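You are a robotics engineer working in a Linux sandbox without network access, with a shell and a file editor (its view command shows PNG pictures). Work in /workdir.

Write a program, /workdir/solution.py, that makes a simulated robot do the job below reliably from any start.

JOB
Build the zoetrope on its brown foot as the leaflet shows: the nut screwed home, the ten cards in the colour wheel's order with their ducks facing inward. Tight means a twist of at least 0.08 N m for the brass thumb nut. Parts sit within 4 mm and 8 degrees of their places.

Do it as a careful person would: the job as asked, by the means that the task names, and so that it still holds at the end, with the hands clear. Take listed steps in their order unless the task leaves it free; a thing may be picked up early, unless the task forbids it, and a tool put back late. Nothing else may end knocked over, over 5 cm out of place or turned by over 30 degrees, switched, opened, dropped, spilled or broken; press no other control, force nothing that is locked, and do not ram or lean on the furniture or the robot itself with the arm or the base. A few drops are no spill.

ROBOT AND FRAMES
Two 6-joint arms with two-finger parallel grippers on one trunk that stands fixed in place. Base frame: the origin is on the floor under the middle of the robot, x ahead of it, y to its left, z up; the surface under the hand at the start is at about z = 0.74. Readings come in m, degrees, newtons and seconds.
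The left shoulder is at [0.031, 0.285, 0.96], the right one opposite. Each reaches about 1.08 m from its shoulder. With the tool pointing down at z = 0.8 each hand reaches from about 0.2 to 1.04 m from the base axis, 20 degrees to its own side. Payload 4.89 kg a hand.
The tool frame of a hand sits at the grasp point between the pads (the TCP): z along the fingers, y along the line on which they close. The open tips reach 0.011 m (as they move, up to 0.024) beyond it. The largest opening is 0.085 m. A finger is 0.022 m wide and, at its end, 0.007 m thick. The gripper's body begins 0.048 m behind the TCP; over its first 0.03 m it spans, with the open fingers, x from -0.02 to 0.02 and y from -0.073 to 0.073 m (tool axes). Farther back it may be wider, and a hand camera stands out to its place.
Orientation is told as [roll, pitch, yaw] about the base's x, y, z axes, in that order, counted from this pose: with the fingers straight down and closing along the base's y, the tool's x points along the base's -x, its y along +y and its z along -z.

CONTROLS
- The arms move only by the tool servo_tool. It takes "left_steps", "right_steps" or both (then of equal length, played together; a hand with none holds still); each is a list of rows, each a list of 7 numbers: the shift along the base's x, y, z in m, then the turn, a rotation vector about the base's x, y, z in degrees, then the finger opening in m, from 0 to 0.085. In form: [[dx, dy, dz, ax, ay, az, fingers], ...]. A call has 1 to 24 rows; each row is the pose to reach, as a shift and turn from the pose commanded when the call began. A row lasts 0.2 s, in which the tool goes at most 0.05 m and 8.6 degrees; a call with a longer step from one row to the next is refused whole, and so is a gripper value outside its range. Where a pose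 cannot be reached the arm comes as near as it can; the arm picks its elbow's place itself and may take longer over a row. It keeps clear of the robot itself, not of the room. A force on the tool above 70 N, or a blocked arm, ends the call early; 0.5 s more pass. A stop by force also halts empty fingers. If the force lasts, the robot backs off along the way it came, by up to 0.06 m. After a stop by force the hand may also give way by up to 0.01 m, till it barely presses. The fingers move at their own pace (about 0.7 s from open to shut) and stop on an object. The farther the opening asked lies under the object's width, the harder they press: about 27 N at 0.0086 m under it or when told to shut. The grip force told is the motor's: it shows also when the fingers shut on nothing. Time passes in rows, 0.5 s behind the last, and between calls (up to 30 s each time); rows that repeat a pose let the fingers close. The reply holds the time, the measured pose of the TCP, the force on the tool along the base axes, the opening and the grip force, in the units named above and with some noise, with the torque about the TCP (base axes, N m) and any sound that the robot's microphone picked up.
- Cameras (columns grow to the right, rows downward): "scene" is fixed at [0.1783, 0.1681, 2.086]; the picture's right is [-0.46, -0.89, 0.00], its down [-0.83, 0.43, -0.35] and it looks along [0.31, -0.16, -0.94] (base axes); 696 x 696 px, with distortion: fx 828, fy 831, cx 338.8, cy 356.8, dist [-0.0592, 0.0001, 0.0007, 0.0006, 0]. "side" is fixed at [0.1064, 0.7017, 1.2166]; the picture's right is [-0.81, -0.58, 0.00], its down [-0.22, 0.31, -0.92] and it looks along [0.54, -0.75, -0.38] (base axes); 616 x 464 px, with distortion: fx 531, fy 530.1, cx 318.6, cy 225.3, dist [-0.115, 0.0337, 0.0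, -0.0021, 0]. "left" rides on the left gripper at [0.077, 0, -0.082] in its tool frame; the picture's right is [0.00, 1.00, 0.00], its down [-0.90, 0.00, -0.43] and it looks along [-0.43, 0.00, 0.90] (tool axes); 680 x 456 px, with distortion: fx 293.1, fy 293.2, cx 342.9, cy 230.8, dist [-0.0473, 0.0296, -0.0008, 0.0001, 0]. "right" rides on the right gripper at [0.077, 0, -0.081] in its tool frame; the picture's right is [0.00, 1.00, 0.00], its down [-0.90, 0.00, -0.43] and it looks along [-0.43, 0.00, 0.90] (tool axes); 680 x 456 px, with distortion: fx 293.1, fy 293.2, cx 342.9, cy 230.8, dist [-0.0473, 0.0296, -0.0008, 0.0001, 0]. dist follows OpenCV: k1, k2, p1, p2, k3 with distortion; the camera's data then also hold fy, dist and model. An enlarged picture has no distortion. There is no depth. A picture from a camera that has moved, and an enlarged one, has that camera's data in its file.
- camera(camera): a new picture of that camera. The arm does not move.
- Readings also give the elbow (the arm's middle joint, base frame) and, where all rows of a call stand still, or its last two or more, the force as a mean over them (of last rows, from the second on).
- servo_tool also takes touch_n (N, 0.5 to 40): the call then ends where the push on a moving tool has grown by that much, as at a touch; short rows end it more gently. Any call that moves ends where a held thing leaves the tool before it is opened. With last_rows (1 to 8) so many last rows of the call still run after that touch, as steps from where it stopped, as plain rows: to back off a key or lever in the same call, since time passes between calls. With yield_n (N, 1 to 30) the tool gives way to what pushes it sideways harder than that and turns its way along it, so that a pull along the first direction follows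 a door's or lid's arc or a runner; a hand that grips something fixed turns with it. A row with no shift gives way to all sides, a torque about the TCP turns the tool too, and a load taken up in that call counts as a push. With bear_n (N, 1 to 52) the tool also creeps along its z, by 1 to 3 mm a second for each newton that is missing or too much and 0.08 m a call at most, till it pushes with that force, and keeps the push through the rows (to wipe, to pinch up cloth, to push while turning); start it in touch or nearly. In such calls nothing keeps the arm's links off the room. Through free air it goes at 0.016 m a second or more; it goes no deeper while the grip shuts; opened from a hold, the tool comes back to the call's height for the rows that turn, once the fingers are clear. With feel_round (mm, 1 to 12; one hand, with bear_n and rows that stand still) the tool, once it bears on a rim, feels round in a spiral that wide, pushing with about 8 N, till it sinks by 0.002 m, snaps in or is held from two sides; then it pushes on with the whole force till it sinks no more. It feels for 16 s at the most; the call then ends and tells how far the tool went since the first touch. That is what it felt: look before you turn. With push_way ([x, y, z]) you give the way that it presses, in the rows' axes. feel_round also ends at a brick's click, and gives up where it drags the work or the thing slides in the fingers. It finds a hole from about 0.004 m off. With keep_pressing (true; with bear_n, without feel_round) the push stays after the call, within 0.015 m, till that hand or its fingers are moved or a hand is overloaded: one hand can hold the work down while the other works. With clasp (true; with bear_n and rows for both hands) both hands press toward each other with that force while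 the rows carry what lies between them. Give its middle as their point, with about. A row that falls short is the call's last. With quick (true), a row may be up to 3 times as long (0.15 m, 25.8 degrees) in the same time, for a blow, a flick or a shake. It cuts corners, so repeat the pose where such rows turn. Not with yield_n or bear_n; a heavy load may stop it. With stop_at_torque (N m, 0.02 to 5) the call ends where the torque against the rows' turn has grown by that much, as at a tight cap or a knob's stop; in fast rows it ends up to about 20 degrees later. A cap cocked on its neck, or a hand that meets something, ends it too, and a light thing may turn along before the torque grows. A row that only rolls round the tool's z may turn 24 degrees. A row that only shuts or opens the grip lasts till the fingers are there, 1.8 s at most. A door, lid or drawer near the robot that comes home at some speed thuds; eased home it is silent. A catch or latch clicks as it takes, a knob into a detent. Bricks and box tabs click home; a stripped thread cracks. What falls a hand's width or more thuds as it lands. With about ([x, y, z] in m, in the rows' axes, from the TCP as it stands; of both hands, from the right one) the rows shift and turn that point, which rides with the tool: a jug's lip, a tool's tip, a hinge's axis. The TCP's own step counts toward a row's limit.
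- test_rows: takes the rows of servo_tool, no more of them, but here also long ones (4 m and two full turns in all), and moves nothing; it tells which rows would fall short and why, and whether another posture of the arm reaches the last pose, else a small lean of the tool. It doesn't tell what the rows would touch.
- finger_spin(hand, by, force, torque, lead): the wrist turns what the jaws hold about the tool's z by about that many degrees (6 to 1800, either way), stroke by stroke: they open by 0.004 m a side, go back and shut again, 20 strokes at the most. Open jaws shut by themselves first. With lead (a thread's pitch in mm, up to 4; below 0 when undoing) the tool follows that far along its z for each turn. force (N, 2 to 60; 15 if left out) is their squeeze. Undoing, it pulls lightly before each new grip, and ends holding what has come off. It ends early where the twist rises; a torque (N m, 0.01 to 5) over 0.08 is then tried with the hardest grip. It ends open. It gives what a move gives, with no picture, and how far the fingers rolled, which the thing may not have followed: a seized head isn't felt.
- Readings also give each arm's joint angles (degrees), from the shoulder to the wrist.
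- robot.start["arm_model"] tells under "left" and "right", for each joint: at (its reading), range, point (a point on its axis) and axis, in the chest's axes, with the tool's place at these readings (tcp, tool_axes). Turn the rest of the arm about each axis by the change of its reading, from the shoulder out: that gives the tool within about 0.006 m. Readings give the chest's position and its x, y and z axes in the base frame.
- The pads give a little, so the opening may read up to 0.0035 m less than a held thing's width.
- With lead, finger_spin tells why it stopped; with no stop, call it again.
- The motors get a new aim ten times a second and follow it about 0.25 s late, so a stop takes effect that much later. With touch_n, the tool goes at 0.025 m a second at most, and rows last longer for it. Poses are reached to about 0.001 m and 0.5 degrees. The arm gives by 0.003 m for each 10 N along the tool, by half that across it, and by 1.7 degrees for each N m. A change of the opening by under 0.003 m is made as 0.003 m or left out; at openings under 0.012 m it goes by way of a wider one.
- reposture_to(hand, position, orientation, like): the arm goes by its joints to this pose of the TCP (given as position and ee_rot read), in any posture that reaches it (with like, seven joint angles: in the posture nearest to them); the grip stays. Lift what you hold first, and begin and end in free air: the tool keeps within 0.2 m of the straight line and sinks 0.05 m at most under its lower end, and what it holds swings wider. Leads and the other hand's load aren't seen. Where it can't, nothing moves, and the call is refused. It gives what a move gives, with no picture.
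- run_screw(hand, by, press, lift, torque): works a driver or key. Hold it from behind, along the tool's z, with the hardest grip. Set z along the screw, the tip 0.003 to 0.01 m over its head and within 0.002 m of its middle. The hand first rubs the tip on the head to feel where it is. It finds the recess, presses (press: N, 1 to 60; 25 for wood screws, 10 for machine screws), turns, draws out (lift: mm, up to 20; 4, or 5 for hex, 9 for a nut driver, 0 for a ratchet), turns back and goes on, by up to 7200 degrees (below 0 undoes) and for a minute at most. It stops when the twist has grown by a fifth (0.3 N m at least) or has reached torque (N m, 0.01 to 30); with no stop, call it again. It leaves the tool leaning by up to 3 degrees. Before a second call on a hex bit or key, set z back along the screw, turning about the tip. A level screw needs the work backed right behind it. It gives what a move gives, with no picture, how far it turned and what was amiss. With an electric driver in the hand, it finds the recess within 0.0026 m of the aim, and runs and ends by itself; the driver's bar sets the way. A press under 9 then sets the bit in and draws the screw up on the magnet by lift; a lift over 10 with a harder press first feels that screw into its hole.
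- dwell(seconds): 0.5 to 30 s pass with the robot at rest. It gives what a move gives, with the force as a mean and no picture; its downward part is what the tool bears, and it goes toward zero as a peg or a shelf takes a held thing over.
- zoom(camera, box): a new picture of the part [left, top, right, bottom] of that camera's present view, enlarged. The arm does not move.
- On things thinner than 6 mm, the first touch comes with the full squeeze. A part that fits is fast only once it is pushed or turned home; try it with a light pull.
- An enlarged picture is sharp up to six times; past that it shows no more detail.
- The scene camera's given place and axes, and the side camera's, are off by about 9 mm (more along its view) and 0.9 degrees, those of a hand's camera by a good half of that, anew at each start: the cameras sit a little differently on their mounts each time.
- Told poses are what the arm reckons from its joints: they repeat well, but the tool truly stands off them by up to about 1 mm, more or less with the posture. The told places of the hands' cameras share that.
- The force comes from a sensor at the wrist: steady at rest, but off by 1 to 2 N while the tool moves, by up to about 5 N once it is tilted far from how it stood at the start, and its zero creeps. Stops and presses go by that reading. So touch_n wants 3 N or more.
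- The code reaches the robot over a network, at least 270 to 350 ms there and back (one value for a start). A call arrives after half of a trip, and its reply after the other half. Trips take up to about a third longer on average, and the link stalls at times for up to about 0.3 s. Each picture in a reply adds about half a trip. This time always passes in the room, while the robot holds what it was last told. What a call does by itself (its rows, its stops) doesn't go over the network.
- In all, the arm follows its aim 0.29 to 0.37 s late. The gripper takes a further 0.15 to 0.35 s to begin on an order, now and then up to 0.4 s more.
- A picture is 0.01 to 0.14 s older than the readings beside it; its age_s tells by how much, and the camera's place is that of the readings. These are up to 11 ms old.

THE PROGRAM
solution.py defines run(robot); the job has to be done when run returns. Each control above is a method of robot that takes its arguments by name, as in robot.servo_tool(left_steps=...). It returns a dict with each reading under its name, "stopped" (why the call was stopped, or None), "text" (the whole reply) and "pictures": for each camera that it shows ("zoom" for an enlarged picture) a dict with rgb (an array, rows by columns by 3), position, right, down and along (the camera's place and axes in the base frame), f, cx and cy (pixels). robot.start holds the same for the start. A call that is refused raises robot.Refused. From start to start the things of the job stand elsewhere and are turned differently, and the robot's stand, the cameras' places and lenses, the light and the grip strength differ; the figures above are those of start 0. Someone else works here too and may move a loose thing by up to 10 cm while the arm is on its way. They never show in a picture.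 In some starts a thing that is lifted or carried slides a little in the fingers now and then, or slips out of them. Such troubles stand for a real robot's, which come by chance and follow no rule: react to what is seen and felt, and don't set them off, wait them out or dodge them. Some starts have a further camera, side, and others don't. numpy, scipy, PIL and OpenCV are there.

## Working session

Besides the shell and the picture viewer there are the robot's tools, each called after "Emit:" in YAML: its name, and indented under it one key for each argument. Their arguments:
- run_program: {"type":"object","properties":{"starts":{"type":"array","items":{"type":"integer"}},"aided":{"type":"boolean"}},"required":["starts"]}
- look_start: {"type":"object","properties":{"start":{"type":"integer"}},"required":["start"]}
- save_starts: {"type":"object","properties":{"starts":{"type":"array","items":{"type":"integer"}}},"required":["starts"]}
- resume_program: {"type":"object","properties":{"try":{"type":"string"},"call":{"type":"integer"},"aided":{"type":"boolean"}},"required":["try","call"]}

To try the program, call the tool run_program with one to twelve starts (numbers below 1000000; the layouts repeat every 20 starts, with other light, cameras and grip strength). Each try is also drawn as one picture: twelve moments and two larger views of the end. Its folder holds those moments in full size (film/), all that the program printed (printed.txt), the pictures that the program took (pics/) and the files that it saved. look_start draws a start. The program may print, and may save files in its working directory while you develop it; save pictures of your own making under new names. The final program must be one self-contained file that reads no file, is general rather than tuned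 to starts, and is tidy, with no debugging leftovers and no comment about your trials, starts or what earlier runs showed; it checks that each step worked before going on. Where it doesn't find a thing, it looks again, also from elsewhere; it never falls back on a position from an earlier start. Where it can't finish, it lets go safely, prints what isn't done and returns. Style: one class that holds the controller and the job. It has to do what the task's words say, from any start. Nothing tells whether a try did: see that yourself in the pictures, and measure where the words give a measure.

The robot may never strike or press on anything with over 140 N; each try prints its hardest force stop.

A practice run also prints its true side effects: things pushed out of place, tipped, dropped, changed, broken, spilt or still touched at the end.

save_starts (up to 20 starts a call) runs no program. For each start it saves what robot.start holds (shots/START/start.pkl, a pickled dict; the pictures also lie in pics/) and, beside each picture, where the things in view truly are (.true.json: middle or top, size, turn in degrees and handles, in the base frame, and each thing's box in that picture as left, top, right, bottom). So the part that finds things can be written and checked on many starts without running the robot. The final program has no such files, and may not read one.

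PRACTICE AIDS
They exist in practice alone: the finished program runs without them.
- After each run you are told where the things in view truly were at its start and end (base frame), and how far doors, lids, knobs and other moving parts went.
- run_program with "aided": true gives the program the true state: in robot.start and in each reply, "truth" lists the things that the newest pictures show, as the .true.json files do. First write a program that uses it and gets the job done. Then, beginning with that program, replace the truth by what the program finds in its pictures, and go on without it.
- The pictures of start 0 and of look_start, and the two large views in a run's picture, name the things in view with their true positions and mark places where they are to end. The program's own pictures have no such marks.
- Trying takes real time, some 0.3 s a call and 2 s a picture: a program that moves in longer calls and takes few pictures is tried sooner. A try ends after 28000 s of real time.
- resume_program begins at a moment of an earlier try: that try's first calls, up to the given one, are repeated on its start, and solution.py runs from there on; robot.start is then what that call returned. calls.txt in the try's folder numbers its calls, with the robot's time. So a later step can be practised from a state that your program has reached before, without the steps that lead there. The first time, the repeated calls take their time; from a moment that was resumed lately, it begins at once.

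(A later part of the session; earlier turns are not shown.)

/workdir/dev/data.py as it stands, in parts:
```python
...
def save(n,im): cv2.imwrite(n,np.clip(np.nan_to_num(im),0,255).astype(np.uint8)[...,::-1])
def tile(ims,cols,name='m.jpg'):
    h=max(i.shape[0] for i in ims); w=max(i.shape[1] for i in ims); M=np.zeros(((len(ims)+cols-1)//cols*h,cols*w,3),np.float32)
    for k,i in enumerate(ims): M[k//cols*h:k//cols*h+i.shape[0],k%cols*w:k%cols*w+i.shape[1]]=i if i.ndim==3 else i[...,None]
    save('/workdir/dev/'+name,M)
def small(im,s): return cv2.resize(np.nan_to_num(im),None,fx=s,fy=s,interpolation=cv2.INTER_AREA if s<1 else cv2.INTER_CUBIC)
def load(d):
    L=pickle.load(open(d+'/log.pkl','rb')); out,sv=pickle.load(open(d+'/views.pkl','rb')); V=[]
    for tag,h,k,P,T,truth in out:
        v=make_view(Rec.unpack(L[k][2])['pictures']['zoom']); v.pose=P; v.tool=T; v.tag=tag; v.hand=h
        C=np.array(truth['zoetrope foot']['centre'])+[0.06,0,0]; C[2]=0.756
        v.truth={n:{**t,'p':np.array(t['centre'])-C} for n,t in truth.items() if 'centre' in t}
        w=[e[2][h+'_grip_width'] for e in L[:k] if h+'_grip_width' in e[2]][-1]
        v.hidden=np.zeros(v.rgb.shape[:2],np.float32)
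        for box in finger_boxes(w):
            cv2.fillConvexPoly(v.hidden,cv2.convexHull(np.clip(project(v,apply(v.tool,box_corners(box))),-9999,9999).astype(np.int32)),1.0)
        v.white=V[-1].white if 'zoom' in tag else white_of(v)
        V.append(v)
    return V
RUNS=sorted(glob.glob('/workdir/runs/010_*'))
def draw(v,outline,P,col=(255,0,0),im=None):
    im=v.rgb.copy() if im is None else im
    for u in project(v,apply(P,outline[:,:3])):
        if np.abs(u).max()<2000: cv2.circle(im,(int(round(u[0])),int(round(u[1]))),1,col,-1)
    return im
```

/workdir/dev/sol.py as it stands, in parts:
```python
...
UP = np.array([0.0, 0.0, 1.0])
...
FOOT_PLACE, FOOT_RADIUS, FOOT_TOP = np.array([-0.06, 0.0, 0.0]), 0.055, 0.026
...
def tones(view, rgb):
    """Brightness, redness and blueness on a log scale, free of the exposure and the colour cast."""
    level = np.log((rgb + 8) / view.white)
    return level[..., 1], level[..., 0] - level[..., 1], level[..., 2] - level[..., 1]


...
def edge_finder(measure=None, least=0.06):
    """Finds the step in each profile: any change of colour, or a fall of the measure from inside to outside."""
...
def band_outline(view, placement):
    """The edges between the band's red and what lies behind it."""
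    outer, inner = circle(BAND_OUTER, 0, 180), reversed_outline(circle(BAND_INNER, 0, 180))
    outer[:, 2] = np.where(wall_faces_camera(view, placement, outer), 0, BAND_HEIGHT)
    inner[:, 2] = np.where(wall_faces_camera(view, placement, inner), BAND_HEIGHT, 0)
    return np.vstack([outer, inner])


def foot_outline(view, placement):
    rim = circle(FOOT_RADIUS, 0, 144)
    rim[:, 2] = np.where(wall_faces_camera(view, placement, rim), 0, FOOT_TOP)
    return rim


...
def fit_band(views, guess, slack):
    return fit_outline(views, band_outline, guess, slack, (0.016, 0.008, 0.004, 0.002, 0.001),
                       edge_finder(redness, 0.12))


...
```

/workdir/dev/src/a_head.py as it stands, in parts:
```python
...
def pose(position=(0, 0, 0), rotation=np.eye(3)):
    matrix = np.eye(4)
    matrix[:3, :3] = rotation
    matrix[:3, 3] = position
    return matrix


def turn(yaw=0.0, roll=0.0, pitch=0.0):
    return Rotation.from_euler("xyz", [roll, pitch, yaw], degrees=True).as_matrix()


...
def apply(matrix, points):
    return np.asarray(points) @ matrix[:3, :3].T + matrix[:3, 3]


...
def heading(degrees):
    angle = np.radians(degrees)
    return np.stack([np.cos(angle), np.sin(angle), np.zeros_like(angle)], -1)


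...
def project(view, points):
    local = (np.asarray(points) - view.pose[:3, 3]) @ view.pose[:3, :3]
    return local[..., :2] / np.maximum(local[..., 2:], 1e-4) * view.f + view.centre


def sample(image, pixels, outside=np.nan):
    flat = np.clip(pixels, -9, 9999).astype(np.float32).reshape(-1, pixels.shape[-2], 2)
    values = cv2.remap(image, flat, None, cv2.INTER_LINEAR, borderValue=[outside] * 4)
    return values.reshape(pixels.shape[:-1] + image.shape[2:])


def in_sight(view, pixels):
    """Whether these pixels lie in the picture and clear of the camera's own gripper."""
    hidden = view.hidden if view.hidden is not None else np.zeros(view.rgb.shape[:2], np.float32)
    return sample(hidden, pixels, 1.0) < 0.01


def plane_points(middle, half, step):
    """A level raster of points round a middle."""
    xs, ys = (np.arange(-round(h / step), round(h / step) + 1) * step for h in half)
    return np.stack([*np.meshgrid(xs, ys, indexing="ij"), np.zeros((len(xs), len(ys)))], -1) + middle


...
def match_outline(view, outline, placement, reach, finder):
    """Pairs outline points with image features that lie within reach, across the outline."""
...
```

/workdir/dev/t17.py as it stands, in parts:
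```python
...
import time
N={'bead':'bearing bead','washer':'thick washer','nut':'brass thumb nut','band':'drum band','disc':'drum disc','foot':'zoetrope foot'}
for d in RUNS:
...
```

```bash
cd /workdir/dev; cat > t18.py <<'E'
from data import *
ims=[]
for d in [RUNS[0],RUNS[3],RUNS[7]]:
    V=load(d); v,z=[v for v in V if v.tag.startswith('drum band')]; p=v.truth['drum band']['p']*[1,1,0]+[0.00025,0.00025,0]
    P,a,sh=fit_band([z],pose(p),[.01,.01,1e-5,.01,.01,1e-3])
    for nm,sl in(('outer',slice(0,180)),('inner',slice(180,360))):
        o=band_outline(z,P)[sl]; m=match_outline(z,o,P,0.0015,edge_finder(redness,0.12))
        e=((m.pixels-project(z,apply(P,m.points)))*m.across).sum(1)/m.scale*1000
        print(nm,'top',np.percentile(e[m.points[:,2]>0.01],[10,50,90]) if (m.points[:,2]>0.01).any() else '','bottom',np.percentile(e[m.points[:,2]<0.01],[10,50,90]) if (m.points[:,2]<0.01).any() else '')
    r=np.arange(0.066,0.080,0.0001); an=np.arange(0,360,0.25)
    ims.append(sample(z.rgb,project(z,P[:3,3]+r[:,None,None]*heading(an)[None]+0.024*UP),0.))
V=load(RUNS[0]); v=[v for v in V if v.tag=='zoetrope foot'][0]; v2=[v for v in V if v.tag=='rack'][0]
a=small(draw(v,foot_outline(v,pose(FOOT_PLACE)),pose(FOOT_PLACE))[:230,220:460],2.5); b=small(draw(v2,foot_outline(v2,pose(FOOT_PLACE)),pose(FOOT_PLACE))[130:360,440:680],2.5)
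save('m.jpg',np.vstack(ims+[np.pad(np.hstack([a,b]),((0,0),(0,240),(0,0)))]))
E
python t18.py
```

```text
outer top [-0.936  -0.3638  0.0481] bottom 
inner top  bottom [0.2654 0.5549 0.7009]
outer top [-0.872  -0.4416  0.0459] bottom 
inner top  bottom [0.2149 0.4711 0.7389]
outer top [-0.8444 -0.2796  0.0222] bottom 
inner top  bottom [0.26   0.5162 0.7545]
```

View /workdir/dev/m.jpg

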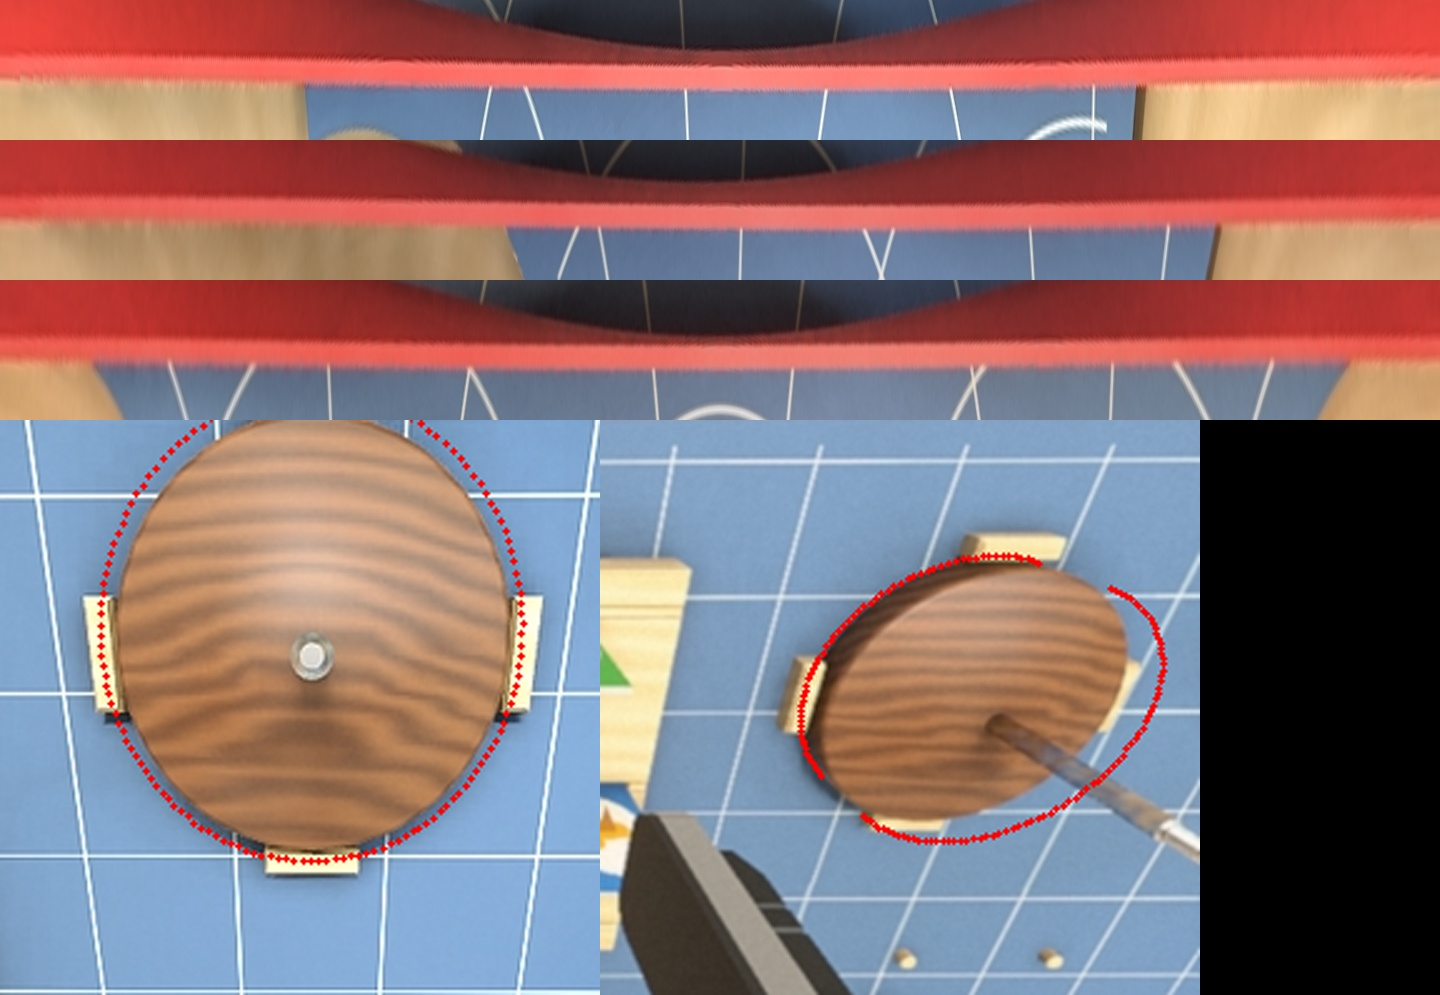

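```bash
cd /workdir/dev; cat > t19.py <<'E'
from data import *
ims=[]
for d in [RUNS[0],RUNS[8],RUNS[10]]:
    V=load(d); L=pickle.load(open(d+'/log.pkl','rb')); vs=[v for v in V if v.tag=='survey']
    # leaflet plane: best agreement of the two survey views
    best=(-1,)
    for x0 in np.arange(0.16,0.26,0.004):
        for lean in range(10,70,3):
            s,y=np.meshgrid(np.arange(0.01,0.1,0.002),np.arange(-0.08,0.15,0.002),indexing='ij')
            X=np.stack([x0+s*np.sin(np.radians(lean)),y,-0.016+s*np.cos(np.radians(lean))],-1)
            a,b=[sample(v.rgb[...,1],project(v,X),0.) for v in vs]; ok=np.all([in_sight(v,project(v,X)) for v in vs],0)
            if ok.sum()>600: best=max(best,(np.corrcoef(a[ok],b[ok])[0,1],x0,lean))
    print(d[-3:],best)
v=[v for v in V if v.tag=='rack'][0]; w=vs[1]
p=plane_points(np.array([0,-0.2,0.016]),(0.2,0.25),0.0008)[::-1,::-1]
a=sample(v.rgb,project(v,p),0.); b=sample(w.rgb,project(w,p),0.); a[:250]=b[:250]
for x in np.arange(-0.2,0.2,0.05): cv2.putText(a,'%.2f'%x,(0,int((0.2-x)/0.0008)),0,0.4,(255,0,0))
for y in np.arange(-0.45,0.05,0.05): cv2.putText(a,'|%.2f'%y,(int((0.05-y)/0.0008),490),0,0.4,(255,0,0))
S=pickle.load(open('../shots/0/start.pkl','rb'))['pictures']['side']['rgb'].astype(np.float32)
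tile([a,S],2)
E
python t19.py
```

```text
101 (np.float64(0.9377510552825005), np.float64(0.18800000000000003), 28)
114 (np.float64(0.9301095836395291), np.float64(0.18000000000000002), 34)
118 (np.float64(0.9783795583499368), np.float64(0.18400000000000002), 31)
```

View /workdir/dev/m.jpg

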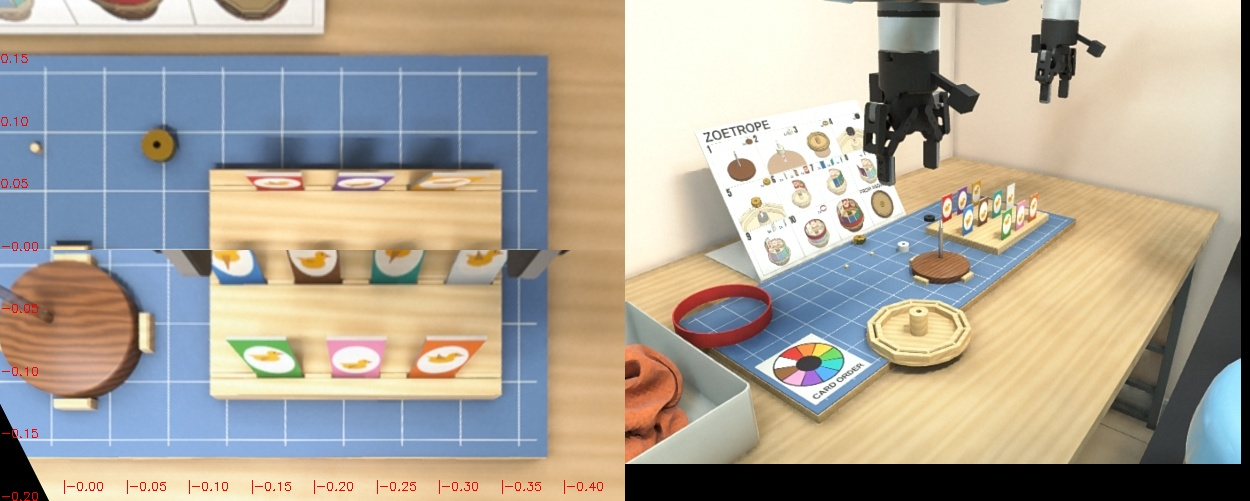

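```bash
cd /workdir/dev; cat > t20.py <<'E'
from data import *
RACK={'red':(.05,-.175),'orange':(-.1,-.295),'yellow':(.05,-.295),'green':(-.1,-.175),'teal':(-.025,-.265),'blue':(-.025,-.145),'purple':(.05,-.235),'pink':(-.1,-.235),'brown':(-.025,-.205),'white':(-.025,-.325)}
A={n:[] for n in RACK}; W={n:[] for n in RACK}; ims=[]
for d in RUNS:
    V=load(d); w=[v for v in V if v.tag=='wheel'][0]
    for k,(n,(x,y)) in enumerate(RACK.items()):
        P=pose([x,y,0.004],turn(90)); v=[v for v in V if v.tag==('rack' if x<0 else 'survey') and v.hand=='right'][0]
        pts=np.array([[a,0.0012,z] for a in np.linspace(-.014,.014,9) for z in (0.064,0.066,0.068)]); u=project(v,apply(P,pts))[None]
        c=sample(v.rgb,u)[0][in_sight(v,u)[0]]
        if len(c)>5: A[n].append(tones(v,np.median(c,0)))
        u=project(w,np.array([-0.0785,0.3385,0])+np.array([0.028,0.033,0.038])[:,None,None]*heading(-36*k+np.array([-8,0,8]))[None])
        W[n].append(tones(w,np.median(sample(w.rgb,u).reshape(-1,3),0)))
        if d==RUNS[2]:
            a,z=np.meshgrid(np.arange(-.024,.024,.00025),np.arange(.078,-.006,-.00025)); ims.append(sample(v.rgb,project(v,apply(P,np.stack([a,0*a+.0012,z],-1))),0.))
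for n in RACK: print(n,len(A[n]),'card',np.mean(A[n],0).round(2),np.std(A[n],0).round(2),'wheel',np.mean(W[n],0).round(2),np.std(W[n],0).round(2))
tile(ims[3:6]+ims[7:],6)
E
python t20.py
```

```text
red 12 card [-0.22  0.56 -0.12] [0.19 0.16 0.04] wheel [-0.34  0.77 -0.05] [0.03 0.07 0.02]
orange 12 card [-0.32  0.59 -0.73] [0.05 0.03 0.04] wheel [ 0.18  0.26 -0.34] [0.01 0.05 0.05]
yellow 12 card [ 0.2   0.24 -0.46] [0.05 0.03 0.1 ] wheel [ 0.44 -0.01 -0.45] [0.02 0.03 0.08]
green 12 card [ 0.11 -0.56 -0.68] [0.03 0.02 0.02] wheel [ 0.4  -0.53 -0.59] [0.01 0.01 0.02]
teal 12 card [-0.29 -0.95 -0.08] [0.05 0.02 0.02] wheel [ 0.41 -0.87 -0.01] [0.01 0.03 0.01]
blue 12 card [-0.08 -0.61  0.38] [0.02 0.01 0.01] wheel [ 0.25 -0.49  0.25] [0.02 0.02 0.03]
purple 12 card [-0.2   0.22  0.26] [0.15 0.07 0.11] wheel [-0.15  0.34  0.57] [0.03 0.01 0.01]
pink 12 card [-0.09  0.41  0.19] [0.04 0.04 0.01] wheel [0.28 0.16 0.15] [0.03 0.06 0.02]
brown 12 card [-0.7   0.37 -0.43] [0.03 0.01 0.01] wheel [-0.12  0.3  -0.33] [0.03 0.01 0.01]
white 11 card [ 0.1  -0.02 -0.03] [0.03 0.02 0.03] wheel [ 0.47 -0.03  0.04] [0.03 0.02 0.02]
```

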